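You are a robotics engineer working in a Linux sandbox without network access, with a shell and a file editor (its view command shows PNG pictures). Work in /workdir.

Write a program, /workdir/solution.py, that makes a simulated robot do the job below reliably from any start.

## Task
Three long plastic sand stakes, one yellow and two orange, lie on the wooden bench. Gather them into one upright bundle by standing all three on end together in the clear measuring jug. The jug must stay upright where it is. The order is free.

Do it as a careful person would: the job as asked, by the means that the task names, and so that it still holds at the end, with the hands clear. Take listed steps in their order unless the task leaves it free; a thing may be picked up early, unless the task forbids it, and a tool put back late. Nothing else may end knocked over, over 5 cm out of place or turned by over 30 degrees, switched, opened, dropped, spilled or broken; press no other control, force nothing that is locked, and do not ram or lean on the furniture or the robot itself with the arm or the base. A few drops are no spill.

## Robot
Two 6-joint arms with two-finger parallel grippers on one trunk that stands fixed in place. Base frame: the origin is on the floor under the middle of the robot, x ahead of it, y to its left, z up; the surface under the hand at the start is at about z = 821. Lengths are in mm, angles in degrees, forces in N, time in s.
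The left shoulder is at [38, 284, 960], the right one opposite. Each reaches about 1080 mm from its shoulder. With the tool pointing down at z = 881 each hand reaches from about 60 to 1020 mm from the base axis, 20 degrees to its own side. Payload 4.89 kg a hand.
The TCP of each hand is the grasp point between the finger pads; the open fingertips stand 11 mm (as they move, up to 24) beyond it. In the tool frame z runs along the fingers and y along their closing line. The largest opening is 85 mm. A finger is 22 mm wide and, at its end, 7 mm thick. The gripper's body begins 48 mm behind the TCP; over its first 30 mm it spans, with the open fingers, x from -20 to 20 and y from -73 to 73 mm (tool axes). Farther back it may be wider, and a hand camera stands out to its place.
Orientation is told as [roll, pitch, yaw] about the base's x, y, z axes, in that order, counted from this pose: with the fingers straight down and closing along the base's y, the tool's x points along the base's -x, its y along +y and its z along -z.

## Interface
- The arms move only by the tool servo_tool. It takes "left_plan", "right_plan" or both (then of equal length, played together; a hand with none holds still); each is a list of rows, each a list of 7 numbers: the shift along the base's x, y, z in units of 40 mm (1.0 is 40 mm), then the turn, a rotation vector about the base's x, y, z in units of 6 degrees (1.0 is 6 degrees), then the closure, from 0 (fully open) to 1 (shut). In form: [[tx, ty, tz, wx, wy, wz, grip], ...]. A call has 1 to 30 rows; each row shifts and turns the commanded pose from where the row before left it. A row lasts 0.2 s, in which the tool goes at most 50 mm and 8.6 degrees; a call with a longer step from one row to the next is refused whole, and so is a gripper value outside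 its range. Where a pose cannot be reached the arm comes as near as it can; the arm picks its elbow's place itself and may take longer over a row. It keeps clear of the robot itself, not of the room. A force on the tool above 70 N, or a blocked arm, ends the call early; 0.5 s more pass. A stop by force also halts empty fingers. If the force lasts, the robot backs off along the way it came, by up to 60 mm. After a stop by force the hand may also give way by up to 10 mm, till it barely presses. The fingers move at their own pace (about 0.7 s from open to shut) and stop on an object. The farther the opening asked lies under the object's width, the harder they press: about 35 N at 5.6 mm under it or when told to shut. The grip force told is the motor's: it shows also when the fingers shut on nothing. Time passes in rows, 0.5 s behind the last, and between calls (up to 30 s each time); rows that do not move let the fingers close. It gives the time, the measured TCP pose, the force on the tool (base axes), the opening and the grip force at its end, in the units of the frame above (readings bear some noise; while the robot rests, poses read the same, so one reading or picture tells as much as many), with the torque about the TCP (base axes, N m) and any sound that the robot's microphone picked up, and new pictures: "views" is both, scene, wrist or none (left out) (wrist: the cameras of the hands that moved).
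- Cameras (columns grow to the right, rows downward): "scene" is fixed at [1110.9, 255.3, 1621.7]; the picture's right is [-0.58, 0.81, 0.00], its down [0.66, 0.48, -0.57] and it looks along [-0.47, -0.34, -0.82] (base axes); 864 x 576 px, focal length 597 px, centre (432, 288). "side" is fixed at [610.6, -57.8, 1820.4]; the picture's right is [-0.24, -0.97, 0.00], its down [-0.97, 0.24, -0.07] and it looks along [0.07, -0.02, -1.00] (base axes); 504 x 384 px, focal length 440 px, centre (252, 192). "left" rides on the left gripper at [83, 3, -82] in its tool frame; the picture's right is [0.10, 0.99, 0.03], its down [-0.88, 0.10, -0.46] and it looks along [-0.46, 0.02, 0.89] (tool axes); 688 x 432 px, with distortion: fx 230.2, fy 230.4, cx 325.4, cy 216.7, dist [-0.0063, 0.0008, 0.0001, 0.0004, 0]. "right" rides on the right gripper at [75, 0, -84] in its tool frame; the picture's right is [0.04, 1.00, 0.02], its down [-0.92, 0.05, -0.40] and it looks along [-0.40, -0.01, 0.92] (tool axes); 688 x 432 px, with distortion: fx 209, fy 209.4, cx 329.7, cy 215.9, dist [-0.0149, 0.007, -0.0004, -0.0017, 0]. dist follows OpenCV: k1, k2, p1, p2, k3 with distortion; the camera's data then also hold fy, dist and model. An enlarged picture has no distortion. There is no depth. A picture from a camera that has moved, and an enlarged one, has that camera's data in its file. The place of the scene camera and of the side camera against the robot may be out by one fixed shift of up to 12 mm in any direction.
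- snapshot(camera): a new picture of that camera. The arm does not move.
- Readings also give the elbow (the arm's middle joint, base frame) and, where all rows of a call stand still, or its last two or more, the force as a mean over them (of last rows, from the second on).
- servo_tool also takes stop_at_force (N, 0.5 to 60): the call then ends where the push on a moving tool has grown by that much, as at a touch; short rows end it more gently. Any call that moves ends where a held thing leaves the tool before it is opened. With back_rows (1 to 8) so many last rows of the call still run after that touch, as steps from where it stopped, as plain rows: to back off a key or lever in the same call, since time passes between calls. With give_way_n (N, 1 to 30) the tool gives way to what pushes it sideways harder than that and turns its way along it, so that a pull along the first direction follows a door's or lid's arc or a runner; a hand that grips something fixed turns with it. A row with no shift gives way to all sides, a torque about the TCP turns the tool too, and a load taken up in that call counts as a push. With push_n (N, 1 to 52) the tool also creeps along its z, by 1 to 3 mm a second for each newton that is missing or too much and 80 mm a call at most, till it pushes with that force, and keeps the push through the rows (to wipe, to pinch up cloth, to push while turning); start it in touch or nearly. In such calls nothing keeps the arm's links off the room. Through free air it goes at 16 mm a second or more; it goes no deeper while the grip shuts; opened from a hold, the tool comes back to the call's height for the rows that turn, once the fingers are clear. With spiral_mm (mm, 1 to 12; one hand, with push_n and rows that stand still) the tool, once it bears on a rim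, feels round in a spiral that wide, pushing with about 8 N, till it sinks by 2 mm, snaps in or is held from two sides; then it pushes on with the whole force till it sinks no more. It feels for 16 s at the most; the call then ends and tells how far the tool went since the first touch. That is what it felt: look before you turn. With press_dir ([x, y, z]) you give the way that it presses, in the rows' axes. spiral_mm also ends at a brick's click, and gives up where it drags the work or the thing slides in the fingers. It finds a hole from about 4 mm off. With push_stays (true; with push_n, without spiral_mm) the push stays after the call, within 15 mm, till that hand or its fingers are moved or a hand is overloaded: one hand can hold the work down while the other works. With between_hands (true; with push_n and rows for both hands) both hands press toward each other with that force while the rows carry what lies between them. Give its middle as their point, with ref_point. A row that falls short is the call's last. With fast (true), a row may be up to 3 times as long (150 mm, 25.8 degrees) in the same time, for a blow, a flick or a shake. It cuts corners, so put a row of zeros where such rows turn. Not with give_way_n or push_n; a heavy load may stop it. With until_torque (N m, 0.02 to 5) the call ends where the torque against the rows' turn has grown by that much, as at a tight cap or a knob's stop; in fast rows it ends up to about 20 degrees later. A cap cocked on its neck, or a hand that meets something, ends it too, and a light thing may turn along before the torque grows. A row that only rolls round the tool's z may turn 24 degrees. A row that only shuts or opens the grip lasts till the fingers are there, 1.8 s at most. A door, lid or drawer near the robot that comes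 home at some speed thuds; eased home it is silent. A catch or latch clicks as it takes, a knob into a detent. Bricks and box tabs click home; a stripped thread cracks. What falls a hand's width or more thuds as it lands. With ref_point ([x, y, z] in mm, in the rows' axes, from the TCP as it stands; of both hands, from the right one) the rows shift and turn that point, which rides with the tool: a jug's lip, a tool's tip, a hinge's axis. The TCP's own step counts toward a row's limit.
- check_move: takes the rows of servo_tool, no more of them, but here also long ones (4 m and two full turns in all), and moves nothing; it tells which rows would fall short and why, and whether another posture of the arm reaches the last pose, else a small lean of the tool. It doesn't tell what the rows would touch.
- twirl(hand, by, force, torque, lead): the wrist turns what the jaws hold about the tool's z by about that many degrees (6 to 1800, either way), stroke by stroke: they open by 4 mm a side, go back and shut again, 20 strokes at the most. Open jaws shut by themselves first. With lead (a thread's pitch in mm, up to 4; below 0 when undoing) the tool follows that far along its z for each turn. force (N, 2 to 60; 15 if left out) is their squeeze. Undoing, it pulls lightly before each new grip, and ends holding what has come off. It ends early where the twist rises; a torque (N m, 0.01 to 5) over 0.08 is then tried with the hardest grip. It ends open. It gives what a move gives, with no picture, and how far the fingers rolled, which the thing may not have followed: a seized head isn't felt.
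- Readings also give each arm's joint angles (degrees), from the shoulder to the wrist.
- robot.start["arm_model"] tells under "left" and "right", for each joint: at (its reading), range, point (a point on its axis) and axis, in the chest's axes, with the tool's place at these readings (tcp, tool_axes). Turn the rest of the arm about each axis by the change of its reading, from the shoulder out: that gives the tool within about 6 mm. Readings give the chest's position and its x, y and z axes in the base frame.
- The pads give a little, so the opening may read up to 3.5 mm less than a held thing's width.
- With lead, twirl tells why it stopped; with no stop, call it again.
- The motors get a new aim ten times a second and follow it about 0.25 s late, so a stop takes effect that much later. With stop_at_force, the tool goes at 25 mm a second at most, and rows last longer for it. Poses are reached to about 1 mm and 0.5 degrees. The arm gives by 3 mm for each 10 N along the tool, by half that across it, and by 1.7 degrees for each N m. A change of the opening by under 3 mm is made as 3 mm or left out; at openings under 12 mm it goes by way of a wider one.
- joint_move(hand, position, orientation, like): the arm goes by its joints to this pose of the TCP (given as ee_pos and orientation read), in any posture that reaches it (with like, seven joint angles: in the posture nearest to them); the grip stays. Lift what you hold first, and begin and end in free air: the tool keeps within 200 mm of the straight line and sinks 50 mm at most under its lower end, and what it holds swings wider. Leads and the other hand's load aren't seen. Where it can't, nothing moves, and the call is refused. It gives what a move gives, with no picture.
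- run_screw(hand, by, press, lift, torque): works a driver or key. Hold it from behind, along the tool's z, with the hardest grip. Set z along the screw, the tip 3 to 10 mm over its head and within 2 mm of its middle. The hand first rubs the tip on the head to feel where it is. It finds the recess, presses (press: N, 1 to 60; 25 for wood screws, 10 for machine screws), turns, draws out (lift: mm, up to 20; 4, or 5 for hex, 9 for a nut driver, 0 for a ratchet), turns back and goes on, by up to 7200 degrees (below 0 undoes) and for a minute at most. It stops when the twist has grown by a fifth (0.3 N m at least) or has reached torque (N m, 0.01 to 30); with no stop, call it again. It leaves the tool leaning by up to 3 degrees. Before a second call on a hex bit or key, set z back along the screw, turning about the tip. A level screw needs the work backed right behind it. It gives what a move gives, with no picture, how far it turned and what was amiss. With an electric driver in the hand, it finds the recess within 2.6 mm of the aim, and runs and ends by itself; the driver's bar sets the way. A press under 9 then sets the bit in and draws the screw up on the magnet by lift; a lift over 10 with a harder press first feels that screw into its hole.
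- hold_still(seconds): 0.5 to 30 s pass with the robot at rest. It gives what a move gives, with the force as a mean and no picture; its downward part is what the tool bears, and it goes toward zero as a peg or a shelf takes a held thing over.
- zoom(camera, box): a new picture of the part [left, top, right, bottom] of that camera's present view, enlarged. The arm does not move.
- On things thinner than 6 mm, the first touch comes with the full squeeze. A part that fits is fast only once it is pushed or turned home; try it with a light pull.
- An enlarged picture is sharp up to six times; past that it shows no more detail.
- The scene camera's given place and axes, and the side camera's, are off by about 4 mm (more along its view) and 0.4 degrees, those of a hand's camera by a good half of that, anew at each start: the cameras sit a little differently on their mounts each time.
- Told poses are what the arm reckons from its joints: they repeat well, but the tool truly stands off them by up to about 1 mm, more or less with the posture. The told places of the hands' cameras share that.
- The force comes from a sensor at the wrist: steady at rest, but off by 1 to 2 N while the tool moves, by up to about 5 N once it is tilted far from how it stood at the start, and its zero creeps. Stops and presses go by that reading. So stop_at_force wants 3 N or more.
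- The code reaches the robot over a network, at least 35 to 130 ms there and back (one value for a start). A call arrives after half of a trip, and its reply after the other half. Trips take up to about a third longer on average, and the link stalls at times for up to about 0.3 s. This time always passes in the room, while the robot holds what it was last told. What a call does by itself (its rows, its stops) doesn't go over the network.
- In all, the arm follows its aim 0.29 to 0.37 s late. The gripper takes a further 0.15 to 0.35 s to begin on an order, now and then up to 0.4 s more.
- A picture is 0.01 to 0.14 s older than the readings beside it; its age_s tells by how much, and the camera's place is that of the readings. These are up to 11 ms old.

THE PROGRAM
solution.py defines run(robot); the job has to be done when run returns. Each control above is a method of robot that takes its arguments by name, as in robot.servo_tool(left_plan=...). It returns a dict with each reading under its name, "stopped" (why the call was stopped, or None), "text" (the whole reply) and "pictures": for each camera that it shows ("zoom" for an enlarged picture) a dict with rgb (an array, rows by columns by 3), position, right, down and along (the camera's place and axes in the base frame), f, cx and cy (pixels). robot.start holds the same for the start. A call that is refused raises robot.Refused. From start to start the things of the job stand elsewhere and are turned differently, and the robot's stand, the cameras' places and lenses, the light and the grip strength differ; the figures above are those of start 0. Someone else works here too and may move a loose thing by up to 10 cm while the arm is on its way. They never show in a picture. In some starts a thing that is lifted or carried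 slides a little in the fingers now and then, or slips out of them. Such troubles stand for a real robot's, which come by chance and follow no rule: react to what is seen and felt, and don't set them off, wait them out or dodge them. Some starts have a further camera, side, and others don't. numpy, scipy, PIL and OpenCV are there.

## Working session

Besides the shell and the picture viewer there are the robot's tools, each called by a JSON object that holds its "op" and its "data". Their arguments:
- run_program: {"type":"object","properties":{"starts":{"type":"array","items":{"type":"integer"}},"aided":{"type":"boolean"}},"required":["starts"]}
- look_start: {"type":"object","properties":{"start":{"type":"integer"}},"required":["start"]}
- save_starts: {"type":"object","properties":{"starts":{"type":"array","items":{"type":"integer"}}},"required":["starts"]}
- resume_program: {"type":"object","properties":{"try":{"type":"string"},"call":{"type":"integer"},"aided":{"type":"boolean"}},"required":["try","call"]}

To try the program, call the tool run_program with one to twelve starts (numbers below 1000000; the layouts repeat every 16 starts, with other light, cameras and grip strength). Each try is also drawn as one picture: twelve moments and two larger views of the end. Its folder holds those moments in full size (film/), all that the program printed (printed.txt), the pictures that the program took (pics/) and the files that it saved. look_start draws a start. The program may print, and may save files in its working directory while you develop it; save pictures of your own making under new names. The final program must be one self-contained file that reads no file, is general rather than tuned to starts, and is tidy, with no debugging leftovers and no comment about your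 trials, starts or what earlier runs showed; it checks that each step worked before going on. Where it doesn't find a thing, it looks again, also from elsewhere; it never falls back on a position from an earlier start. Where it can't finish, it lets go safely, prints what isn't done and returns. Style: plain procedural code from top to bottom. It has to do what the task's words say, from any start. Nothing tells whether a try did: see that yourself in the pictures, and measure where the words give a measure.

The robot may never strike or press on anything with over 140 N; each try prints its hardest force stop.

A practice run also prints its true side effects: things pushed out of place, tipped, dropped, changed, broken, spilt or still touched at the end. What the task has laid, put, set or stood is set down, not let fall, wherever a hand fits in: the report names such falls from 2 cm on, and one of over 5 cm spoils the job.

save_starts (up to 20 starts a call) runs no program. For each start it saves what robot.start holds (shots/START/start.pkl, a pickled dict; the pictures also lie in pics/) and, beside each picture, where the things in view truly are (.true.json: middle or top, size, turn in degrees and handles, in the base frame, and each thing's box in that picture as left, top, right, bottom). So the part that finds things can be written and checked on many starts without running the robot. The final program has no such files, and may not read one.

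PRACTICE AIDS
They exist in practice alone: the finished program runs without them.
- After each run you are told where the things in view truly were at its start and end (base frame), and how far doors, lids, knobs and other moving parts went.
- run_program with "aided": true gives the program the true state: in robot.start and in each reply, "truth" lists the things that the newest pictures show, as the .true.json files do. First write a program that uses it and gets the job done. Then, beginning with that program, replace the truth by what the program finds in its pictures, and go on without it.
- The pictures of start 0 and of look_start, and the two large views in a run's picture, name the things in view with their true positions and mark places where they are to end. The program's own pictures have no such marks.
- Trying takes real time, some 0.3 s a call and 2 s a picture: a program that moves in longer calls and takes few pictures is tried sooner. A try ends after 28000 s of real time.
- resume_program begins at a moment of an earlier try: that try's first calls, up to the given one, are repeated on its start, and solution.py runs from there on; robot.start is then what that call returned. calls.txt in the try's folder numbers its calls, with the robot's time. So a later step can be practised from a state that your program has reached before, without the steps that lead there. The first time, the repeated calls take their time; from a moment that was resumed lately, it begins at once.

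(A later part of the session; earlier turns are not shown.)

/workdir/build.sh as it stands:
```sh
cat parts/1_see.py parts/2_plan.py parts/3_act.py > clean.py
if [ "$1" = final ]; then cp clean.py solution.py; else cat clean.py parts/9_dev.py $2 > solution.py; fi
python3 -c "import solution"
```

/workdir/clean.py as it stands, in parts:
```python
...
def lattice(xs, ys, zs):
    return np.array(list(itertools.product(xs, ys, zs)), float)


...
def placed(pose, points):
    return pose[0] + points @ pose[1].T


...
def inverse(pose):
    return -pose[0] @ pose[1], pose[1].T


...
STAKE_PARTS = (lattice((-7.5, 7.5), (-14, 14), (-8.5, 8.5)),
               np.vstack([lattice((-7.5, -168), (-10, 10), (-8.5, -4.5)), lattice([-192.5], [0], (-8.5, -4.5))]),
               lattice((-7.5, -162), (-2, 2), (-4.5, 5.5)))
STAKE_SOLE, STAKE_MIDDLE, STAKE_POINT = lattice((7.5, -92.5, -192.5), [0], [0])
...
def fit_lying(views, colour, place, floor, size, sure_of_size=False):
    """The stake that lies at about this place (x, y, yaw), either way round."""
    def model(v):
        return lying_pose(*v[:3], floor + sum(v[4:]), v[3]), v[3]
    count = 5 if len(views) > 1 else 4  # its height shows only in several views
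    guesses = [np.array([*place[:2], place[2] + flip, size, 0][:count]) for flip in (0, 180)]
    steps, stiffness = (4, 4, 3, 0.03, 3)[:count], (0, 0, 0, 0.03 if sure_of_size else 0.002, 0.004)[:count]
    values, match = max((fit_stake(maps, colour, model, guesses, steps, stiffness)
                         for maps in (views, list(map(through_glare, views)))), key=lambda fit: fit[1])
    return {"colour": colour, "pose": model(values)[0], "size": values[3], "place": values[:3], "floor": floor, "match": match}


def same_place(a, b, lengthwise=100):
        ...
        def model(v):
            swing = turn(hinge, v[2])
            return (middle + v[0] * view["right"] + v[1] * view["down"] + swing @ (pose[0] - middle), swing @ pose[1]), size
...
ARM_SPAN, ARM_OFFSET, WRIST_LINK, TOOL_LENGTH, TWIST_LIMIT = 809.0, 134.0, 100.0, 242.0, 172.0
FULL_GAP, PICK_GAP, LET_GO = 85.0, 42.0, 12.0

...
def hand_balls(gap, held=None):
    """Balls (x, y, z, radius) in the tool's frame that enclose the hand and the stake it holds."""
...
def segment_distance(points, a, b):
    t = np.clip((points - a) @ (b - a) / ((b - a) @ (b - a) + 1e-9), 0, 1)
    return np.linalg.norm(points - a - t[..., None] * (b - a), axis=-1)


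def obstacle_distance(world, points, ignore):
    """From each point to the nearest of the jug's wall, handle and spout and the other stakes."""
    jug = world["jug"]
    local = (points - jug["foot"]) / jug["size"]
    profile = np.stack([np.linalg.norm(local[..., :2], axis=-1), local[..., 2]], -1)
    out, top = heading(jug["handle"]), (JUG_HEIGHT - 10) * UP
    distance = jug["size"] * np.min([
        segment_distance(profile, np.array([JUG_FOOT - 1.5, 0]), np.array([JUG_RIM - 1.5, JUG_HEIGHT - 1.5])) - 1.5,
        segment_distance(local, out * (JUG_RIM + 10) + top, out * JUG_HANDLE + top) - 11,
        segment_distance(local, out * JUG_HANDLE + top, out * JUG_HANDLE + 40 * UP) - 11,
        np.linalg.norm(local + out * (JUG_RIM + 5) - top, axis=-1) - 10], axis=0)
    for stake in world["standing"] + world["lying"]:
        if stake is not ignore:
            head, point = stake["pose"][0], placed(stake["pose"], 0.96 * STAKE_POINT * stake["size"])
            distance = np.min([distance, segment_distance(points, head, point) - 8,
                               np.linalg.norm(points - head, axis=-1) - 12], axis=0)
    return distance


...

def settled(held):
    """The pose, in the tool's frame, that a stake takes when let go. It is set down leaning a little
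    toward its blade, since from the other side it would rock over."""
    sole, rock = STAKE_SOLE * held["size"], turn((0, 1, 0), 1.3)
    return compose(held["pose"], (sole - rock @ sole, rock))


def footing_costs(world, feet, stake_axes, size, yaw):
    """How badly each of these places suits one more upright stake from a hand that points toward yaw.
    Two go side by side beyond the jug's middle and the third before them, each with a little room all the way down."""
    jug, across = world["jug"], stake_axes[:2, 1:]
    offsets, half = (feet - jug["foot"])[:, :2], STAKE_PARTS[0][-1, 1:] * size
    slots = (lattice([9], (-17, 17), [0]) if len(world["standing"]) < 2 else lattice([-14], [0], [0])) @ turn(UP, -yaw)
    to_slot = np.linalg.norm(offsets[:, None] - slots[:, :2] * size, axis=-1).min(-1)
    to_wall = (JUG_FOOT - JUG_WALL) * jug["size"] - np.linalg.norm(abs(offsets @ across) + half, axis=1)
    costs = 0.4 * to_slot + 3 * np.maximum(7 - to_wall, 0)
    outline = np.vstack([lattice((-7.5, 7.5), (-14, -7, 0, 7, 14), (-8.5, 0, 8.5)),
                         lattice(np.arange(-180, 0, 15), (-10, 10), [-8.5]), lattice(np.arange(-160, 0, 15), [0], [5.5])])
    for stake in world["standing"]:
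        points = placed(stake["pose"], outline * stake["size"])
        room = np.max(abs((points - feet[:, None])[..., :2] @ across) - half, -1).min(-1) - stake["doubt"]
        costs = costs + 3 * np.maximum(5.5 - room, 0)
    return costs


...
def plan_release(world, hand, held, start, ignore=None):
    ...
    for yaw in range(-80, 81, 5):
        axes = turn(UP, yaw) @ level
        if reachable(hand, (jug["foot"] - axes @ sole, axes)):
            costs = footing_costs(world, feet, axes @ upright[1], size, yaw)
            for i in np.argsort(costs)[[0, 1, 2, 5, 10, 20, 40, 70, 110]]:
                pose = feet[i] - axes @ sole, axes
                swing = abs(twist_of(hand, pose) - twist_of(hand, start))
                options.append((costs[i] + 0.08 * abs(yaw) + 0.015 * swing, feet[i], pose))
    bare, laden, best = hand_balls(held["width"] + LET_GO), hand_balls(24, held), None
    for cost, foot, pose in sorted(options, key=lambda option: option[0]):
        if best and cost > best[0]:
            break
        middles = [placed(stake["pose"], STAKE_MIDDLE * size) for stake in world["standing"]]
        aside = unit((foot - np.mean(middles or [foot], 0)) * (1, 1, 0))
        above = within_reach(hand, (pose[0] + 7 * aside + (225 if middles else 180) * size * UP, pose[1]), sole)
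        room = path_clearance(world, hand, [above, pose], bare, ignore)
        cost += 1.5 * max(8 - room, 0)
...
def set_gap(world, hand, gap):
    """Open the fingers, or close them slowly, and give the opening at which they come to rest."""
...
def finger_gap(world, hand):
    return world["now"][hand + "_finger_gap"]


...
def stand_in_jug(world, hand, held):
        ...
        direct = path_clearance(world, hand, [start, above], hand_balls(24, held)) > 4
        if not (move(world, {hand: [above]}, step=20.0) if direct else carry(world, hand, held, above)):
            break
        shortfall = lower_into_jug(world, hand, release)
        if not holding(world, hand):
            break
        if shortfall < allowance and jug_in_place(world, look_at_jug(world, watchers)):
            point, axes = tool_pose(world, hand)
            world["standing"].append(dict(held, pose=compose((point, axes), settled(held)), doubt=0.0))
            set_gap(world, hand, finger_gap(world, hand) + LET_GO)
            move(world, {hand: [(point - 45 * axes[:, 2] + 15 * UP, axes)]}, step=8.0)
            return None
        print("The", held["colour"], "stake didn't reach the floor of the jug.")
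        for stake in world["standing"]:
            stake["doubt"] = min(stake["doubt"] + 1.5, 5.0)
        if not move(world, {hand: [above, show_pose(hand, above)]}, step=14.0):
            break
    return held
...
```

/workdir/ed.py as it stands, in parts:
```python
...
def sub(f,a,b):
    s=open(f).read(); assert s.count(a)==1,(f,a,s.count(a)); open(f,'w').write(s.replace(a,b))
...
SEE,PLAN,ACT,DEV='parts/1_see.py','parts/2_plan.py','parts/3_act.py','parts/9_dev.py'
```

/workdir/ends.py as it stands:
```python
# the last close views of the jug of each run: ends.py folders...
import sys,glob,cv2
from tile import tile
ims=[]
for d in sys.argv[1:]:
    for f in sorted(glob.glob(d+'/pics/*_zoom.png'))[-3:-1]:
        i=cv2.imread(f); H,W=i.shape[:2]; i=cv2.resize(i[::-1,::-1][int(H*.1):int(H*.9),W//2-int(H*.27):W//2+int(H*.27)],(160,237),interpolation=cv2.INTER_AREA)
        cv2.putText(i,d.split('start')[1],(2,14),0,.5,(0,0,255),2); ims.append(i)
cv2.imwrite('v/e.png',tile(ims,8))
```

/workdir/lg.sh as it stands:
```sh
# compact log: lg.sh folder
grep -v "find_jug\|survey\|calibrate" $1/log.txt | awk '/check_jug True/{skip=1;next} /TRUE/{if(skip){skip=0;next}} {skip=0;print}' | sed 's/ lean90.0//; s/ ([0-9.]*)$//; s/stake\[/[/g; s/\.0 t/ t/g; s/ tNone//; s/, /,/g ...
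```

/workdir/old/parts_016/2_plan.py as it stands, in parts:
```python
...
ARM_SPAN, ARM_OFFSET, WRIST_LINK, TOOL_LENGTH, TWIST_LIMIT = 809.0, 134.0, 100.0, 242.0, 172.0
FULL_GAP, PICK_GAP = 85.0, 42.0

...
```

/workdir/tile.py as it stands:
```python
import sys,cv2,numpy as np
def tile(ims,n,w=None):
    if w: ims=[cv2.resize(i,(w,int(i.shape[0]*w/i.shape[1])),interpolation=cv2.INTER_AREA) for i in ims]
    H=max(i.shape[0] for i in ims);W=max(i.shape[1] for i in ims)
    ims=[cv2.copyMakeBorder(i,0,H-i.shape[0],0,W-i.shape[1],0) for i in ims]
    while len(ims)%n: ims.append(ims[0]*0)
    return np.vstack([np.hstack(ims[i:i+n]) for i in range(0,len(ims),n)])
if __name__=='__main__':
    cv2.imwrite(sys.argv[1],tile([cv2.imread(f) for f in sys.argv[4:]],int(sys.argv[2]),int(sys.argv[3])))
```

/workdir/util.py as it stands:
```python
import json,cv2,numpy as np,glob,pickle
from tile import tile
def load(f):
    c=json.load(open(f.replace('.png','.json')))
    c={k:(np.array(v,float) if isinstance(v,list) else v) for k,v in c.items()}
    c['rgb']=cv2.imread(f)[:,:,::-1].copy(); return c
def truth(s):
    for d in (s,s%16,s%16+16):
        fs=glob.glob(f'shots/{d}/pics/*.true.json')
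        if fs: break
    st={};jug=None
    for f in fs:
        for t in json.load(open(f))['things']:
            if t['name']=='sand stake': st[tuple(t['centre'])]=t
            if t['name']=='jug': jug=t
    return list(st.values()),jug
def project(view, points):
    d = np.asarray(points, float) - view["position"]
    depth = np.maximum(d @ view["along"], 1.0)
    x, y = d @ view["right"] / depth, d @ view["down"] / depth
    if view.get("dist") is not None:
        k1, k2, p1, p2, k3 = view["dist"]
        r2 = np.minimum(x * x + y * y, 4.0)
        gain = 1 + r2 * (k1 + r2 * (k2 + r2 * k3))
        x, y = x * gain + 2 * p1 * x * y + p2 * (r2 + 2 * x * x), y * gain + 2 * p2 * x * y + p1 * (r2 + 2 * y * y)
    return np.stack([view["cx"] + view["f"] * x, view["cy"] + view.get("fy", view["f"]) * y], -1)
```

{"op": "resume_program", "data": {"try": "020_start9", "call": 56, "aided": true}}

```text
start 9: the program ran to its end; ended at 85 s after 5 calls; force stops 0; side effects: none; picture: runs/023_start9/film.png
truly, at the start (base frame, mm): sand stake middle [779.0, -346.0, 832.0], turned 95.0 degrees; jug top [821.0, 38.0, 828.0], turned 9.0 degrees; recycling stand middle [-1035.0, -829.0, 331.0], turned -175.0 degrees; sand stake middle [817.0, 186.0, 832.0], turned -8.0 degrees; sand stake middle [808.0, 312.0, 832.0], turned 97.0 degrees; soap bar middle [925.0, 303.0, 838.0], turned -80.0 degrees; wash token middle [926.0, 405.0, 825.0], turned -135.0 degrees; coin middle [957.0, 361.0, 825.0], turned -175.0 degrees; laundry capsule middle [949.0, 230.0, 832.0], turned -105.0 degrees; measuring jug middle [835.0, 40.0, 891.0], turned 9.0 degrees; wash token middle [960.0, 445.0, 825.0], turned -175.0 degrees; token drawer middle [846.0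, 203.0, 715.0], slid to 0.0 (shut 0.0, open 335.0); leather tab middle [911.0, 586.0, 825.0], turned -81.0 degrees
truly, at the end (base frame, mm): sand stake middle [833.0, 18.0, 921.0], turned -168.0 degrees; jug top [821.0, 38.0, 828.0], turned 9.0 degrees; recycling stand middle [-1035.0, -829.0, 331.0], turned -175.0 degrees; sand stake middle [817.0, 186.0, 832.0], turned -8.0 degrees; sand stake middle [808.0, 312.0, 832.0], turned 97.0 degrees; measuring jug middle [835.0, 40.0, 891.0], turned 9.0 degrees; laundry capsule middle [949.0, 230.0, 832.0], turned -105.0 degrees; tea towel middle [1048.0, 4.0, 824.0], its own corners [[892.0, 139.0, 825.0], [913.0, -142.0, 825.0], [1195.0, -127.0, 825.0], [1174.0, 154.0, 825.0]], 100% lying open; clothes peg jaw middle [954.0, -223.0, 837.0], turned to -0.0 degrees (shut 0.0, open 13.0); clothes peg middle [953.0, -218.0, 830.0], turned 101.0 degrees; token drawer middle [846.0, 203.0, 715.0], slid to 0.0 (shut 0.0, open 335.0); clothes peg jaw middle [998.0, -200.0, 837.0], turned to -0.0 degrees (shut 0.0, open 13.0); clothes peg middle [1001.0, -204.0, 830.0], turned -50.0 degrees; soap bar middle [925.0, 303.0, 838.0], turned -80.0 degrees; battery drawer middle [877.0, -168.0, 715.0], slid to 0.0 (shut 0.0, open 335.0); clothes peg jaw middle [990.0, -228.0, 837.0], turned to -0.0 degrees (shut 0.0, open 13.0)
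truly, parts that move: token drawer slides from 0 (shut) to 335 (open) mm: 0 at the start, 0 to 0 on the way, 0 at the end; clothes peg jaw turns from 0 (shut) to 13 (open) degrees: -0 at the start, -0 to -0 on the way, -0 at the end; clothes peg jaw turns from 0 (shut) to 13 (open) degrees: -0 at the start, -0 to -0 on the way, -0 at the end; battery drawer slides from 0 (shut) to 335 (open) mm: 0 at the start, 0 to 0 on the way, 0 at the end; clothes peg jaw turns from 0 (shut) to 13 (open) degrees: -0 at the start, -0 to -0 on the way, -0 at the end
open 79.5 [813.7, 19.5, 987.2] 24.8 0.0 [([833.0, 18.0, 921.0], -168.0, 90)]
back 80.8 [793.1, 19.6, 1001.7] 24.8 0.0 [([833.0, 18.0, 921.0], -168.0, 90)]
back 82.2 [771.9, 19.3, 1017.1] 24.8 0.0 [([833.0, 18.0, 921.0], -168.0, 90)]
wait 83.7 [772.0, 19.4, 1017.0] 24.8 0.1 [([833.0, 18.0, 921.0], -168.0, 90)]
wait 85.2 [772.0, 19.4, 1017.0] 24.8 0.2 [([833.0, 18.0, 921.0], -168.0, 90)]
```

```bash
cd /workdir && cat t_plan.py && cat ed.py
```

```text
import sys,time
from clean import *
import clean
from util import truth
np.set_printoptions(precision=0, suppress=True, linewidth=200)
clean.unproven=lambda *a:0
def sim(st,jug,verbose=True):
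    z=st[0]['foot_top_z'][0]; S=st[0]['size'][0]/200
    w={'bench':z,'size':S,'jug':{'foot':np.array([*jug['top'][:2],z]),'size':S,'handle':jug['yaw']},'standing':[],'misses':[]}
    w['watched']=w['jug']['foot']
    w['lying']=[{'colour':'o','floor':z,'size':S,'place':np.array([*t['centre'][:2],t['yaw']]),'pose':lying_pose(*t['centre'][:2],t['yaw'],z,S)} for t in st]
    o=''
    while w['lying']:
        t0=time.time()
        ps=[p for p in (plan_insertion(w,s) for s in w['lying']) if p]
        if not ps: o+=' STUCK %s'%[s['place'] for s in w['lying']]; break
        p=min(ps,key=lambda p:p['cost']); h=p['hand']; s=p['stake']
        g=grasp_pose(s,p['grip']); held=in_hand(s,g)
        if not route(w,h,watch_pose(w,h),raised(h,g,70),hand_balls(PICK_GAP),s): o+=' NOROUTE'
        w['lying']=[x for x in w['lying'] if x is not s]
        c,above,pose=plan_release(w,h,held,g)
        sp=compose(pose,settled(held)); room=clearance(w,h,pose,hand_balls(16))
        w['standing'].append({'size':S,'pose':sp,'doubt':0})
        o+='\n   %s %s cost %.0f/%.0f twist %.0f>%.0f foot %s heading %.0f room %.0f t%.1f'%(h,p['grip'][1:],p['grasp cost'],p['cost'],twist_of(h,g),twist_of(h,pose),(sp[0]-w['jug']['foot'])[:2],bearing(pose[1][:,2]),room,time.time()-t0)
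    return o
if __name__=='__main__':
    for s in map(int,sys.argv[1:]): print(s,sim(*truth(s)))
import re
def sub(f,a,b):
    s=open(f).read(); assert s.count(a)==1,(f,a,s.count(a)); open(f,'w').write(s.replace(a,b))
def func(f,name,new):
    s=open(f).read(); m=re.search(r'^def %s\(.*?(?=^\n\n|\Z)'%name,s,re.S|re.M); assert m,name
    open(f,'w').write(s[:m.start()]+new.lstrip('\n')+(s[m.end():] if new else s[m.end()+2:]))
SEE,PLAN,ACT,DEV='parts/1_see.py','parts/2_plan.py','parts/3_act.py','parts/9_dev.py'
```

```bash
cd /workdir && python3 - <<'E'
from ed import *
sub(PLAN,'FULL_GAP, PICK_GAP, LET_GO = 85.0, 42.0, 12.0','FULL_GAP, PICK_GAP = 85.0, 42.0')
sub(PLAN,'''            head, point = stake["pose"][0], placed(stake["pose"], 0.96 * STAKE_POINT * stake["size"])
            distance = np.min([distance, segment_distance(points, head, point) - 8,
                               np.linalg.norm(points - head, axis=-1) - 12], axis=0)
    return distance
''','''            local = placed(inverse(stake["pose"]), points) / stake["size"]
            for part in STAKE_PARTS:
                outside = local - np.clip(local, part.min(0), part.max(0))
                distance = np.minimum(distance, stake["size"] * np.linalg.norm(outside, axis=-1) - stake.get("doubt", 0))
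    return distance
''')
sub(PLAN,'lattice([9], (-17, 17), [0])','lattice([9], (-19, 19), [0])')
sub(PLAN,'hand_balls(held["width"] + LET_GO)','hand_balls(release_gap(held))')
sub(PLAN,'''def settled(held):''','''def release_gap(held):
    """The opening that frees a stake: wider than its blade, which could else catch between the fingertips."""
    return max(held["width"] + 12, 20 * held["size"] + 6)


def settled(held):''')
sub(ACT,'set_gap(world, hand, finger_gap(world, hand) + LET_GO)','set_gap(world, hand, release_gap(held))')
sub('t_plan.py','hand_balls(16)','hand_balls(release_gap(held))')
E
sh build.sh && (python3 t_plan.py 0 1 2 3 4 5 6 7 > /tmp/a.txt & python3 t_plan.py 8 9 10 11 12 13 14 15 > /tmp/b.txt; wait; cat /tmp/a.txt /tmp/b.txt)
```

```text
0 
   left (0, 17) cost 7/8 twist -78>-10 foot [  8. -18.] heading 0 room 13 t1.1
   right (0, 17) cost 8/9 twist 41>5 foot [ 7. 20.] heading 5 room 8 t2.6
   left (0, 17) cost 8/10 twist 117>-10 foot [-14.   0.] heading 0 room 11 t2.6
1 
   left (0, 17) cost 6/8 twist -76>-16 foot [  9. -19.] heading 0 room 18 t1.0
   right (0, 17) cost 8/9 twist 17>6 foot [ 7. 19.] heading 0 room 8 t2.1
   left (0, 17) cost 7/9 twist -75>-16 foot [-14.   0.] heading 0 room 11 t1.9
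2 
   left (0, 17) cost 7/8 twist -68>-13 foot [  9. -18.] heading 0 room 17 t0.8
   right (0, 17) cost 7/9 twist -85>6 foot [ 7. 20.] heading 5 room 8 t1.6
   left (0, 17) cost 8/10 twist 76>-13 foot [-14.   0.] heading 0 room 11 t1.5
3 
   left (0, 17) cost 8/8 twist -38>-8 foot [  9. -18.] heading 0 room 15 t0.9
   right (0, 17) cost 8/9 twist 53>9 foot [ 7. 20.] heading 5 room 8 t1.8
   left (0, 17) cost 8/9 twist 37>-8 foot [-14.   0.] heading 0 room 11 t1.5
4 
   right (0, 17) cost 6/8 twist -78>2 foot [  9. -18.] heading 0 room 17 t0.9
   left (0, 17) cost 7/9 twist -130>-18 foot [ 7. 20.] heading 5 room 8 t2.1
   right (0, 17) cost 7/10 twist -139>3 foot [-14.   0.] heading 0 room 11 t1.9
5 
   right (0, 17) cost 7/9 twist 120>11 foot [ 9. 20.] heading 0 room 19 t1.0
   left (0, 17) cost 6/9 twist 142>-11 foot [  9. -20.] heading 0 room 8 t2.4
   left (0, 17) cost 7/10 twist 166>-10 foot [-14.   0.] heading 0 room 11 t2.3
6 
   left (0, 17) cost 7/8 twist 96>-7 foot [ 8. 18.] heading 0 room 17 t1.2
   right (0, 17) cost 8/10 twist 119>11 foot [  7. -20.] heading -5 room 8 t3.2
   left (0, 17) cost 7/10 twist -164>-8 foot [-14.   0.] heading 0 room 11 t2.2
7 
   right (0, 17) cost 6/8 twist 95>12 foot [10. 21.] heading 0 room 21 t1.0
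   left (0, 17) cost 7/9 twist -124>-10 foot [ 10. -21.] heading 0 room 9 t2.4
   left (0, 17) cost 7/10 twist 168>-10 foot [-14.   0.] heading 0 room 12 t2.1
8 
   left (0, 17) cost 6/8 twist -101>-9 foot [  9. -19.] heading 0 room 9 t1.1
   left (0, 17) cost 7/10 twist 110>-10 foot [ 7. 20.] heading 5 room 9 t2.7
   right (0, 17) cost 8/10 twist 85>12 foot [-14.   0.] heading 0 room 11 t2.2
9 
   right (0, 17) cost 7/8 twist 69>11 foot [ 8. 18.] heading 0 room 17 t0.8
   left (0, 17) cost 8/10 twist 75>-6 foot [  7. -20.] heading -5 room 8 t1.9
   left (180, 17) cost 7/10 twist 1>172 foot [-14.   0.] heading 0 room 11 t1.7
10 
   right (0, 17) cost 6/7 twist 64>5 foot [10. 21.] heading 0 room 21 t0.9
   left (0, 17) cost 7/9 twist -122>-15 foot [ 10. -21.] heading 0 room 9 t1.5
   left (0, 10) cost 10/10 twist -5>-10 foot [-15.   0.] heading 0 room 12 t0.9
11 
   left (0, 17) cost 6/8 twist -108>-14 foot [  9. -21.] heading 0 room 20 t1.0
   left (0, 17) cost 6/8 twist 118>-13 foot [ 9. 21.] heading 0 room 9 t2.0
   right (0, 17) cost 7/9 twist -77>7 foot [-14.   0.] heading 0 room 12 t1.6
12 
   left (0, 17) cost 6/8 twist -121>-15 foot [  8. -18.] heading 0 room 14 t1.0
   left (0, 17) cost 8/9 twist -3>-17 foot [ 6. 19.] heading 5 room 8 t1.4
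   left (0, 10) cost 10/12 twist 36>-10 foot [-15.   0.] heading 0 room 10 t1.2
13 
   left (180, 17) cost 7/8 twist 161>168 foot [  9. -20.] heading 0 room 20 t0.9
   right (0, 17) cost 8/8 twist -19>5 foot [ 8. 20.] heading 5 room 9 t1.0 STUCK [array([741.,  62., 161.])]
14 
   left (0, 17) cost 6/8 twist -116>-9 foot [  9. -19.] heading 0 room 17 t1.1
   left (0, 17) cost 6/10 twist -171>-11 foot [ 7. 20.] heading 5 room 8 t2.9
   right (0, 17) cost 7/9 twist -96>13 foot [-14.   0.] heading 0 room 11 t1.9
15 
   right (0, 17) cost 7/9 twist 137>8 foot [ 8. 18.] heading 0 room 17 t1.0
   left (0, 17) cost 7/11 twist 171>-9 foot [  7. -20.] heading -5 room 8 t1.9
   left (0, 10) cost 10/11 twist 10>-7 foot [-14.   0.] heading 0 room 10 t1.0
```

```bash
cd /workdir && python3 - <<'E'
from ed import *
sub(PLAN,'stake.get("doubt", 0)','stake["doubt"]')
sub(SEE,'''    return {"colour": colour, "pose": model(values)[0], "size": values[3], "place": values[:3], "floor": floor, "match": match}
''','''    return {"colour": colour, "pose": model(values)[0], "size": values[3], "place": values[:3], "floor": floor,
            "match": match, "doubt": 0.0}
''')
sub(ACT,', settled(held)), doubt=0.0))',', settled(held))))')
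sub('t_plan.py',"{'colour':'o',","{'colour':'o','doubt':0,")
E
sh build.sh; sh lg.sh runs/020_start13 | grep -v TRUE | head -40
```

```text
[16 14s] fit_lying yellow mid[ 738.3 -410.4  927.9] yaw-166 s1.019 m0.95
[16 14s] fit_lying orange mid[740.5 411.9 925.4] yaw-145 s1.033 m0.97
[16 14s] fit_lying orange mid[737.   62.2 924.9] yaw161 s1.031 m0.95
[16 14s] fit_lying orange mid[ 910.5 -549.2  922.6] yaw88 s0.930 m0.63
[31 33s] plan_next left [740.5 411.9 215.4] (-152,0,17) cost 7.4/7.8 
[35 44s] fit_lying orange mid[743.7 413.9 923.8] yaw-144 s1.032 m0.98
[37 54s] feel_down True [799.7,454.6,937.6] F[-0.4,0.1,1.1]
[37 54s] fit_lying orange mid[744.2 414.3 922.1] yaw-144 s1.043 m0.98
[48 75s] measure_hold d[0.2 0.  0.3] pitch -0.3 gap 4.1 orange mid[ 827.1   44.2 1207.5] yaw-176 lean0.8 s1.043 m0.85
[52 75s] plan_release cost 0.4 yaw 0
[55 91s] feel_down True [805.1,-85.8,1089.7] F[-1.0,-2.4,2.3]
[55 91s] lower_into_jug dz -1.6
[69 102s] plan_next right [ 738.3 -410.4  193.8] (-152,0,17) cost 8.9/10.1 
[73 112s] fit_lying yellow mid[ 742.8 -410.9  922.2] yaw-166 s1.058 m0.98
[75 122s] feel_down True [810.0,-393.8,937.9] F[-0.8,-1.0,0.7]
[75 122s] fit_lying yellow mid[ 743.  -410.8  922.6] yaw-166 s1.058 m0.98
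[86 142s] measure_hold d[ 1.2  0.  -1.8] pitch 0.1 gap 4.1 yellow mid[ 824.3 -172.5 1247.3] yaw-157 lean1.1 s1.058 m0.84
[90 142s] plan_release cost 1.1 yaw 10
[93 161s] feel_down True [803.0,-51.1,1092.8] F[0.4,3.0,0.8]
[93 161s] lower_into_jug dz -2.0
[107 172s] plan_next left [737.   62.2 161.4] (-30,0,17) cost 7.1/7.1 LAY
[111 183s] fit_lying orange mid[740.1  63.9 922.4] yaw161 s1.037 m0.98
[113 193s] feel_down True [685.7,82.9,937.8] F[0.6,0.8,0.9]
[113 193s] fit_lying orange mid[740.1  63.8 922.3] yaw161 s1.038 m0.98
[121 218s] feel_down True [659.8,-112.6,945.1] F[0.5,-0.1,0.8]
[122 221s] lay_down done
[131 232s] fit_lying orange mid[ 656.8 -174.6  925.5] yaw91 s1.038 m0.95
[131 232s] fit_lying orange mid[ 911.2 -557.9  923.3] yaw88 s1.035 m0.57
[140 240s] plan_next right [ 656.8 -174.6   91. ] (-152,0,25) cost 16.8/19.0 
[144 252s] fit_lying orange mid[ 658.5 -171.4  922.4] yaw91 s1.044 m0.98
[146 262s] feel_down True [659.3,-244.3,938.4] F[0.8,1.0,0.6]
[146 262s] fit_lying orange mid[ 658.6 -171.4  922.7] yaw91 s1.042 m0.98
[155 276s] measure_hold d[ 1.6  0.  -1.4] pitch 0.0 gap 4.1 orange mid[ 792.1 -200.  1256. ] yaw170 lean1.5 s1.042 m0.87
[159 276s] plan_release cost 1.2 yaw 0
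[162 294s] feel_down True [780.1,-69.8,1093.5] F[0.7,2.2,1.1]
[162 294s] lower_into_jug dz -2.1
```

{"op": "run_program", "data": {"starts": [9,13,21,16,17,24], "aided": true}}

```text
start 9: the program ran to its end; ended at 206 s after 139 calls; force stops 0; side effects: none; picture: runs/024_start9/film.png
truly, at the start (base frame, mm): sand stake middle [779.0, -346.0, 832.0], turned 95.0 degrees; jug top [821.0, 38.0, 828.0], turned 9.0 degrees; recycling stand middle [-1035.0, -829.0, 331.0], turned -175.0 degrees; sand stake middle [817.0, 186.0, 832.0], turned -8.0 degrees; sand stake middle [808.0, 312.0, 832.0], turned 97.0 degrees; soap bar middle [925.0, 303.0, 838.0], turned -80.0 degrees; wash token middle [926.0, 405.0, 825.0], turned -135.0 degrees; coin middle [957.0, 361.0, 825.0], turned -175.0 degrees; laundry capsule middle [949.0, 230.0, 832.0], turned -105.0 degrees; measuring jug middle [835.0, 40.0, 891.0], turned 9.0 degrees; wash token middle [960.0, 445.0, 825.0], turned -175.0 degrees; token drawer middle [846.0, 203.0, 715.0], slid to 0.0 (shut 0.0, open 335.0); leather tab middle [911.0, 586.0, 825.0], turned -81.0 degrees
truly, at the end (base frame, mm): sand stake middle [834.0, 16.0, 921.0], turned -157.0 degrees; jug top [821.0, 38.0, 828.0], turned 9.0 degrees; recycling stand middle [-1035.0, -829.0, 331.0], turned -175.0 degrees; sand stake middle [809.0, 34.0, 921.0], turned -157.0 degrees; sand stake middle [829.0, 55.0, 921.0], turned -156.0 degrees
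truly, parts that move: token drawer slides from 0 (shut) to 335 (open) mm: 0 at the start, 0 to 0 on the way, 0 at the end; clothes peg jaw turns from 0 (shut) to 13 (open) degrees: -0 at the start, -0 to -0 on the way, -0 at the end; clothes peg jaw turns from 0 (shut) to 13 (open) degrees: -0 at the start, -0 to -0 on the way, -0 at the end; yellow wind-up lantern light button slides from 0 (shut) to 3 (open) mm: -0 at the start, -0 to -0 on the way, -0 at the end; wind-up lantern crank turns from 0 (shut) to 360 (open) degrees: -0 at the start, -0 to -0 on the way, -0 at the end; red camp lantern light button slides from 0 (shut) to 3 (open) mm: -0 at the start, -0 to -0 on the way, -0 at the end; yellow wind-up lantern bail turns from 0 (shut) to 90 (open) degrees: -0 at the start, -0 to -0 on the way, -0 at the end; clothes peg jaw turns from 0 (shut) to 13 (open) degrees: -0 at the start, -0 to -0 on the way, -0 at the end
All three stakes stand in the jug.

start 13: the program ran to its end; ended at 289 s after 171 calls; force stops 0; side effects: none; picture: runs/024_start13/film.png
truly, at the start (base frame, mm): sand stake middle [743.0, -412.0, 922.0], turned -167.0 degrees; jug top [815.0, -67.0, 917.0], turned 162.0 degrees; recycling stand middle [-1399.0, -727.0, 362.0], turned 177.0 degrees; sand stake middle [741.0, 62.0, 922.0], turned 161.0 degrees; sand stake middle [746.0, 414.0, 922.0], turned -145.0 degrees; measuring jug middle [801.0, -63.0, 989.0], turned 162.0 degrees
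truly, at the end (base frame, mm): sand stake middle [824.0, -48.0, 1021.0], turned 142.0 degrees; jug top [815.0, -67.0, 917.0], turned 162.0 degrees; recycling stand middle [-1399.0, -727.0, 362.0], turned 177.0 degrees; sand stake middle [802.0, -70.0, 1021.0], turned -173.0 degrees; sand stake middle [822.0, -91.0, 1021.0], turned 139.0 degrees
truly, parts that move: clothes peg jaw turns from 0 (shut) to 13 (open) degrees: -0 at the start, -0 to -0 on the way, -0 at the end; yellow wind-up lantern light button slides from 0 (shut) to 3 (open) mm: -0 at the start, -0 to -0 on the way, -0 at the end; wind-up lantern crank turns from 0 (shut) to 360 (open) degrees: -0 at the start, -0 to -0 on the way, -0 at the end; yellow wind-up lantern bail turns from 0 (shut) to 90 (open) degrees: -0 at the start, -0 to -0 on the way, -0 at the end; clothes peg jaw turns from 0 (shut) to 13 (open) degrees: -0 at the start, -0 to -0 on the way, -0 at the end; clothes peg jaw turns from 0 (shut) to 13 (open) degrees: -0 at the start, -0 to -0 on the way, -0 at the end; clothes peg jaw turns from 0 (shut) to 13 (open) degrees: -0 at the start, -0 to -0 on the way, -0 at the end; capsule drawer slides from 0 (shut) to 416 (open) mm: 0 at the start, 0 to 0 on the way, 0 at the end
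All three stakes stand in the jug.

start 21: the program ran to its end; ended at 224 s after 140 calls; force stops 0; side effects: none; picture: runs/024_start21/film.png
truly, at the start (base frame, mm): sand stake middle [784.0, -367.0, 903.0], turned 45.0 degrees; jug top [757.0, 14.0, 899.0], turned -21.0 degrees; recycling stand middle [-1258.0, -808.0, 352.0], turned -178.0 degrees; sand stake middle [766.0, 199.0, 903.0], turned 5.0 degrees; sand stake middle [746.0, 308.0, 903.0], turned 34.0 degrees; measuring jug middle [771.0, 9.0, 969.0], turned -21.0 degrees; soap bar middle [957.0, 330.0, 910.0], turned -83.0 degrees
truly, at the end (base frame, mm): sand stake middle [769.0, -8.0, 1001.0], turned 165.0 degrees; jug top [757.0, 14.0, 899.0], turned -21.0 degrees; recycling stand middle [-1258.0, -808.0, 352.0], turned -178.0 degrees; sand stake middle [745.0, 12.0, 1001.0], turned 165.0 degrees; sand stake middle [768.0, 33.0, 1001.0], turned 165.0 degrees
truly, parts that move: clothes peg jaw turns from 0 (shut) to 13 (open) degrees: -0 at the start, -0 to -0 on the way, -0 at the end; yellow wind-up lantern light button slides from 0 (shut) to 3 (open) mm: -0 at the start, -0 to -0 on the way, -0 at the end; wind-up lantern crank turns from 0 (shut) to 360 (open) degrees: -0 at the start, -0 to -0 on the way, -0 at the end; red camp lantern light button slides from 0 (shut) to 3 (open) mm: -0 at the start, -0 to -0 on the way, -0 at the end; yellow wind-up lantern bail turns from 0 (shut) to 90 (open) degrees: -0 at the start, -0 to -0 on the way, -0 at the end; clothes peg jaw turns from 0 (shut) to 13 (open) degrees: -0 at the start, -0 to -0 on the way, -0 at the end; clothes peg jaw turns from 0 (shut) to 13 (open) degrees: -0 at the start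, -0 to -0 on the way, -0 at the end; clothes peg jaw turns from 0 (shut) to 13 (open) degrees: -0 at the start, -0 to -0 on the way, -0 at the end
All three stakes stand in the jug.

start 16: the program ran to its end; ended at 263 s after 164 calls; force stops 0; side effects: none; picture: runs/024_start16/film.png
truly, at the start (base frame, mm): sand stake middle [784.0, -345.0, 829.0], turned 126.0 degrees; jug top [892.0, -62.0, 826.0], turned -180.0 degrees; sand stake middle [830.0, 138.0, 829.0], turned 45.0 degrees; sand stake middle [706.0, 171.0, 829.0], turned -100.0 degrees; clothes peg jaw middle [891.0, -340.0, 833.0], turned to -0.0 degrees (shut 0.0, open 13.0); clothes peg middle [891.0, -335.0, 827.0], turned 90.0 degrees; measuring jug middle [877.0, -62.0, 889.0], turned -180.0 degrees; clothes peg jaw middle [925.0, -351.0, 833.0], turned to -0.0 degrees (shut 0.0, open 13.0); clothes peg middle [923.0, -348.0, 827.0], turned 120.0 degrees; clothes peg jaw middle [938.0, -327.0, 833.0], turned to -0.0 degrees (shut 0.0, open 13.0); clothes peg middle [941.0, -331.0, 827.0], turned -61.0 degrees; peg tray middle [951.0, -351.0, 832.0], turned -96.0 degrees
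truly, at the end (base frame, mm): sand stake middle [873.0, -62.0, 918.0], turned -4.0 degrees; jug top [893.0, -62.0, 826.0], turned -180.0 degrees; sand stake middle [891.0, -83.0, 919.0], turned -4.0 degrees; sand stake middle [897.0, -46.0, 919.0], turned -4.0 degrees; clothes peg jaw middle [891.0, -340.0, 833.0], turned to -0.0 degrees (shut 0.0, open 13.0); clothes peg middle [891.0, -335.0, 827.0], turned 90.0 degrees; clothes peg jaw middle [925.0, -351.0, 833.0], turned to -0.0 degrees (shut 0.0, open 13.0); rechargeable cell middle [930.0, -450.0, 831.0], turned -96.0 degrees; clothes peg middle [923.0, -348.0, 827.0], turned 120.0 degrees; rechargeable cell middle [927.0, -476.0, 831.0], turned -96.0 degrees; wind-up lantern middle [912.0, -619.0, 887.0], turned -96.0 degrees; rechargeable cell middle [924.0, -501.0, 831.0], turned -96.0 degrees; clothes peg jaw middle [938.0, -327.0, 833.0], turned to -0.0 degrees (shut 0.0, open 13.0); cell tray middle [926.0, -489.0, 827.0], turned -96.0 degrees; rechargeable cell middle [921.0, -529.0, 831.0], turned -96.0 degrees
truly, parts that move: clothes peg jaw turns from 0 (shut) to 13 (open) degrees: -0 at the start, -0 to -0 on the way, -0 at the end; clothes peg jaw turns from 0 (shut) to 13 (open) degrees: -0 at the start, -0 to -0 on the way, -0 at the end; clothes peg jaw turns from 0 (shut) to 13 (open) degrees: -0 at the start, -0 to -0 on the way, -0 at the end; yellow wind-up lantern light button slides from 0 (shut) to 3 (open) mm: -0 at the start, -0 to -0 on the way, -0 at the end; wind-up lantern crank turns from 0 (shut) to 360 (open) degrees: -0 at the start, -0 to -0 on the way, -0 at the end; yellow wind-up lantern bail turns from 0 (shut) to 90 (open) degrees: -0 at the start, -0 to -0 on the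 way, -0 at the end; red camp lantern light button slides from 0 (shut) to 3 (open) mm: -0 at the start, -0 to -0 on the way, -0 at the end; red camp lantern bail turns from 0 (shut) to 90 (open) degrees: -0 at the start, -0 to -0 on the way, -0 at the end
The fingers missed the orange stake.
All three stakes stand in the jug.

start 17: the program ran to its end; ended at 286 s after 179 calls; force stops 0; side effects: none; picture: runs/024_start17/film.png
truly, at the start (base frame, mm): sand stake middle [784.0, -425.0, 859.0], turned 148.0 degrees; jug top [742.0, -150.0, 855.0], turned 136.0 degrees; recycling stand middle [-1191.0, -794.0, 339.0], turned -178.0 degrees; sand stake middle [775.0, 208.0, 859.0], turned -100.0 degrees; sand stake middle [685.0, 241.0, 859.0], turned -95.0 degrees; measuring jug middle [732.0, -140.0, 921.0], turned 136.0 degrees; soap bar middle [894.0, 284.0, 889.0], turned -171.0 degrees; laundry capsule middle [916.0, 208.0, 859.0], turned -108.0 degrees
truly, at the end (base frame, mm): sand stake middle [751.0, -174.0, 951.0], turned -56.0 degrees; jug top [742.0, -150.0, 855.0], turned 136.0 degrees; recycling stand middle [-1191.0, -794.0, 339.0], turned -178.0 degrees; sand stake middle [750.0, -133.0, 951.0], turned -56.0 degrees; sand stake middle [728.0, -152.0, 951.0], turned -180.0 degrees
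truly, parts that move: clothes peg jaw turns from 0 (shut) to 13 (open) degrees: -0 at the start, -0 to -0 on the way, -0 at the end; clothes peg jaw turns from 0 (shut) to 13 (open) degrees: -0 at the start, -0 to -0 on the way, -0 at the end; clothes peg jaw turns from 0 (shut) to 13 (open) degrees: -0 at the start, -0 to -0 on the way, -0 at the end; yellow wind-up lantern light button slides from 0 (shut) to 3 (open) mm: -0 at the start, -0 to -0 on the way, -0 at the end; wind-up lantern crank turns from 0 (shut) to 360 (open) degrees: -0 at the start, -0 to -0 on the way, -0 at the end; yellow wind-up lantern bail turns from 0 (shut) to 90 (open) degrees: -0 at the start, -0 to -0 on the way, -0 at the end; red camp lantern light button slides from 0 (shut) to 3 (open) mm: -0 at the start, -0 to -0 on the way, -0 at the end; red camp lantern bail turns from 0 (shut) to 90 (open) degrees: -0 at the start, -0 to -0 on the way, -0 at the end
All three stakes stand in the jug.

start 24: the program ran to its end; ended at 213 s after 138 calls; force stops 0; side effects: none; picture: runs/024_start24/film.png
truly, at the start (base frame, mm): sand stake middle [847.0, -171.0, 858.0], turned 93.0 degrees; jug top [775.0, 55.0, 854.0], turned -177.0 degrees; recycling stand middle [-1151.0, -755.0, 340.0], turned -178.0 degrees; sand stake middle [675.0, 259.0, 858.0], turned -69.0 degrees; sand stake middle [814.0, 351.0, 858.0], turned 66.0 degrees; measuring jug middle [761.0, 54.0, 920.0], turned -177.0 degrees
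truly, at the end (base frame, mm): sand stake middle [764.0, 54.0, 950.0], turned 180.0 degrees; jug top [775.0, 55.0, 854.0], turned -177.0 degrees; recycling stand middle [-1151.0, -755.0, 340.0], turned -178.0 degrees; sand stake middle [786.0, 72.0, 950.0], turned -168.0 degrees; sand stake middle [783.0, 34.0, 950.0], turned -2.0 degrees
truly, parts that move: clothes peg jaw turns from 0 (shut) to 13 (open) degrees: -0 at the start, -0 to -0 on the way, -0 at the end; yellow wind-up lantern light button slides from 0 (shut) to 3 (open) mm: -0 at the start, -0 to -0 on the way, -0 at the end; red camp lantern light button slides from 0 (shut) to 3 (open) mm: -0 at the start, -0 to -0 on the way, -0 at the end; wind-up lantern crank turns from 0 (shut) to 360 (open) degrees: -0 at the start, -0 to -0 on the way, -0 at the end; yellow wind-up lantern bail turns from 0 (shut) to 90 (open) degrees: -0 at the start, -0 to -0 on the way, -0 at the end; red camp lantern bail turns from 0 (shut) to 90 (open) degrees: -0 at the start, -0 to -0 on the way, -0 at the end; clothes peg jaw turns from 0 (shut) to 13 (open) degrees: -0 at the start, -0 to -0 on the way, -0 at the end; clothes peg jaw turns from 0 (shut) to 13 (open) degrees: -0 at the start, -0 to -0 on the way, -0 at the end
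All three stakes stand in the jug.
```

```bash
cd /workdir && cp -r parts old/parts_024 && python3 ends.py runs/024_* && sh lg.sh runs/024_start16 | head -70
```

```text
[16 13s] fit_lying yellow mid[ 782.7 -345.8  830.6] yaw126 s0.939 m0.95
[16 13s] fit_lying yellow mid[1006.  -376.2  829.6] yaw105 s0.910 m0.51
[16 13s] fit_lying orange mid[824.9 134.7 832.7] yaw46 s0.925 m0.93
[16 13s] fit_lying orange mid[698.7 164.1 835.1] yaw-99 s0.922 m0.93
[16 13s] fit_lying orange mid[ 898.1 -454.4  829.7] yaw-95 s0.953 m0.56
[30 28s] plan_next left [698.7 164.1 261.4] (-152,0,17) cost 6.8/8.0 
[34 39s] fit_lying orange mid[702.9 168.7 829.6] yaw-99 s0.916 m0.92
[36 49s] feel_down True [712.9,229.8,845.1] F[0.4,1.3,1.3]
[36 49s] fit_lying orange mid[702.9 168.7 828.5] yaw-99 s0.920 m0.92
[45 62s] measure_hold d[-2.3  0.  -1.9] pitch 0.0 gap 3.6 orange mid[ 904.3   49.6 1087.3] yaw-168 lean1.2 s0.920 m0.81
     TRUE [784,-345,829] y126 t0 jug[892,-62,826] y-180 [830,138,829] y45 t0 [906,48,1087] y-173 t89
[49 62s] plan_release cost 0.2 yaw 0
[52 76s] feel_down True [878.7,-44.7,979.2] F[-0.4,-0.9,1.8]
[52 76s] lower_into_jug dz 3.3
     TRUE [784,-345,829] y126 t0 jug[892,-62,825] y-180 [830,138,829] y45 t0 [901,-46,919] y174 t89
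[66 87s] plan_next left [824.9 134.7  46.1] (-152,0,17) cost 8.0/11.3 
[70 97s] fit_lying orange mid[832.  137.8 828.6] yaw46 s0.928 m0.98
[72 107s] feel_down True [788.7,93.2,844.7] F[-0.1,-1.0,0.7]
[72 107s] fit_lying orange mid[832.1 137.9 828.3] yaw46 s0.929 m0.98
[75 117s] pick_up FAILED
     TRUE [784,-345,829] y126 t0 jug[892,-62,826] y-180 [888,218,829] y45 t0 [896,-46,919] y-5 t92
[84 128s] fit_lying yellow mid[ 782.3 -345.2  830. ] yaw126 s0.924 m0.97
[84 128s] fit_lying yellow mid[ 900.4 -676.3  831.2] yaw97 s0.925 m0.53
[84 128s] fit_lying orange mid[882.6 213.5 833.4] yaw46 s0.921 m0.92
[84 128s] fit_lying orange mid[ 898.  -458.6  829.4] yaw-94 s0.919 m0.56
[91 136s] plan_next left [882.6 213.5  45.7] (-152,0,17) cost 8.3/11.7 
[95 146s] fit_lying orange mid[889.9 216.9 828.6] yaw45 s0.930 m0.94
[97 156s] feel_down True [846.0,172.5,844.8] F[-0.1,-0.7,1.0]
[97 156s] fit_lying orange mid[890.2 217.2 828.3] yaw45 s0.927 m0.94
[106 170s] measure_hold d[-1.5  0.  -1.6] pitch -0.2 gap 3.6 orange mid[ 895.4   39.7 1127.5] yaw-175 lean0.7 s0.927 m0.89
     TRUE [784,-345,829] y126 t0 jug[892,-62,826] y-180 [896,38,1128] y167 t89 [896,-46,919] y-5 t92
[110 170s] plan_release cost 1.6 yaw -15
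[113 187s] feel_down True [874.3,-77.1,979.2] F[-0.4,0.4,2.3]
[113 187s] lower_into_jug dz 2.1
     TRUE [784,-345,829] y126 t0 jug[892,-62,826] y-180 [895,-84,919] y152 t89 [897,-46,919] y-1 t91
[127 198s] plan_next right [ 782.3 -345.2  125.9] (-152,180,10) cost 18.0/21.3 
[131 206s] fit_lying yellow mid[ 783.9 -345.6  828.4] yaw126 s0.932 m0.98
[133 215s] feel_down True [819.3,-393.3,844.6] F[-0.3,1.0,0.4]
[133 215s] fit_lying yellow mid[ 784.  -345.7  828.8] yaw126 s0.932 m0.98
[142 229s] measure_hold d[-2.   0.  -2.8] pitch -0.7 gap 3.6 yellow mid[ 865.8 -188.5 1124.4] yaw132 lean2.5 s0.932 m0.71
     TRUE [867,-190,1125] y124 t88 jug[893,-62,826] y-180 [891,-83,919] y-4 t91 [897,-46,919] y-4 t91
[146 229s] plan_release cost 3.0 yaw -15
[149 246s] feel_down True [855.8,-55.4,979.0] F[-1.1,2.3,3.2]
[149 246s] lower_into_jug dz 0.6
     TRUE [877,-62,919] y173 t89 jug[893,-62,826] y-180 [891,-82,919] y-5 t91 [897,-46,919] y-5 t91
```

View /workdir/v/e.png

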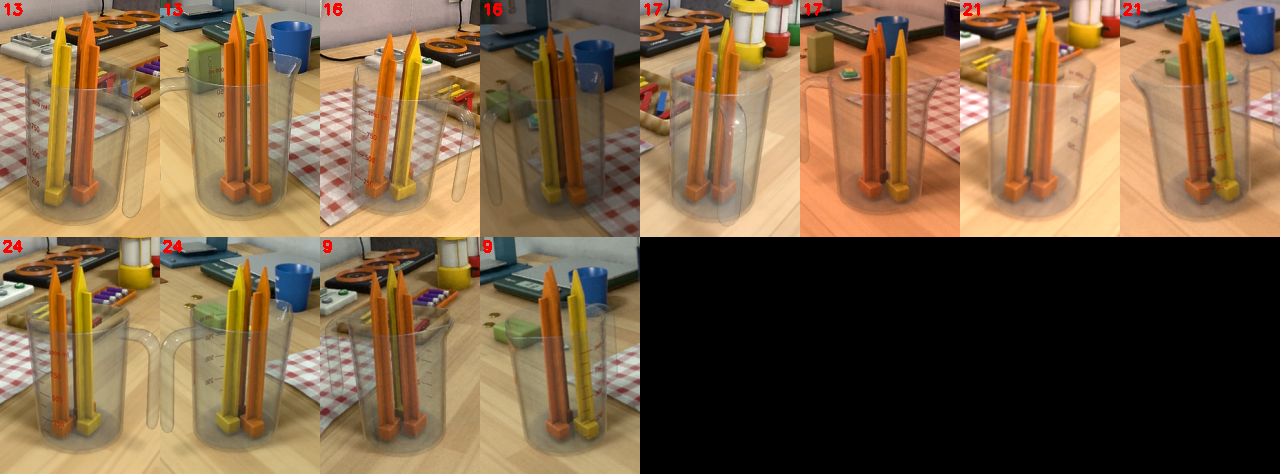

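```bash
cd /workdir && python3 -m pyflakes clean.py 2>&1 | head; awk 'length>120{print FILENAME":"FNR": "length": "$0}' parts/[123]*.py; python3 - <<'E'
import ast,re
src=open('clean.py').read(); t=ast.parse(src)
names=[n.name for n in t.body if isinstance(n,ast.FunctionDef)]+[x.id for n in t.body if isinstance(n,ast.Assign) for tt in n.targets for x in ast.walk(tt) if isinstance(x,ast.Name)]
for n in names:
    if len(re.findall(r'\b%s\b'%n,src))<2: print('unused',n)
for f in ast.walk(t):
    if isinstance(f,ast.FunctionDef):
        loads={x.id for x in ast.walk(f) if isinstance(x,ast.Name) and isinstance(x.ctx,ast.Load)}
        for a in [a.arg for a in f.args.args]+[x.id for x in ast.walk(f) if isinstance(x,ast.Name) and isinstance(x.ctx,ast.Store)]:
            if a not in loads and a!='_': print('unused in',f.name,a)
E
```

```text
python3.13: No module named pyflakes
parts/1_see.py:321: 124:             return (middle + v[0] * view["right"] + v[1] * view["down"] + swing @ (pose[0] - middle), swing @ pose[1]), size
parts/1_see.py:400: 123:     score += 2 * edge(feet + (ring * (JUG_RIM - 1.5) + (JUG_HEIGHT - 1) * UP) * size, np.cross(UP, ring), ring)[1].mean(-1)
parts/1_see.py:404: 127:         score += 0.5 * (grazing[:, 0] < 0.8) * edge(feet + (out * JUG_FOOT + rungs * wall) * size, unit(wall), out)[0].mean(-1)
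parts/1_see.py:409: 124:     """The likeliest jug within these spans of a point on the bench: its foot, its size and the strength of the evidence."""
parts/1_see.py:420: 134:     first = max(lattice(first[0] + np.arange(-6, 7, 3), first[1] + np.arange(-6, 7, 3), size + np.array([-0.02, 0, 0.02])), key=score)
parts/1_see.py:432: 124:         aside = unit(np.cross(points - view["position"], np.where(path[:, 1:] < path[-1, 1], UP, heading(angles)[:, None])))
parts/2_plan.py:138: 125:     if np.min(centres[..., 2] - radii) < world["bench"] + floor or min(j[:, 2].min() for j in joints) < world["bench"] + 100:
parts/2_plan.py:166: 121:                 and min(path_clearance(world, hand, leg, balls, ignore) for leg in ([start, up], [over, goal])) > least):
parts/2_plan.py:199: 123:     The grip tells its place along the stake, the camera's side (0 is the head's), and the hand's lean toward the point."""
parts/2_plan.py:202: 128:     target = np.append(placed(stake["pose"], np.array([along * stake["size"], 0, 0]))[:2], stake["floor"] + 8.5 * stake["size"])
parts/2_plan.py:248: 122:                          lattice(np.arange(-180, 0, 15), (-10, 10), [-8.5]), lattice(np.arange(-160, 0, 15), [0], [5.5])])
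parts/2_plan.py:310: 128:                 best = {"stake": stake, "hand": hand, "grip": grip, "goal": goal, "grasp cost": cost, "cost": cost + release[0]}
parts/2_plan.py:343: 128:             if not handy.get(i, len(handy) < 8) or not reachable(hand, goal) or clearance(world, hand, goal, balls, stake) < 15:
parts/3_act.py:228: 122:         return pinch + swing @ (placed(held["pose"], np.array([v[0], 0, 0])) + v[1] * UP - pinch), swing @ held["pose"][1]
parts/3_act.py:305: 123:     if move(world, {hand: [(point + 20 * slope + 5 * slope * (1, 1, 0), axes), (point + 12 * UP, axes)]}, stop_at_force=4):
unused run
```

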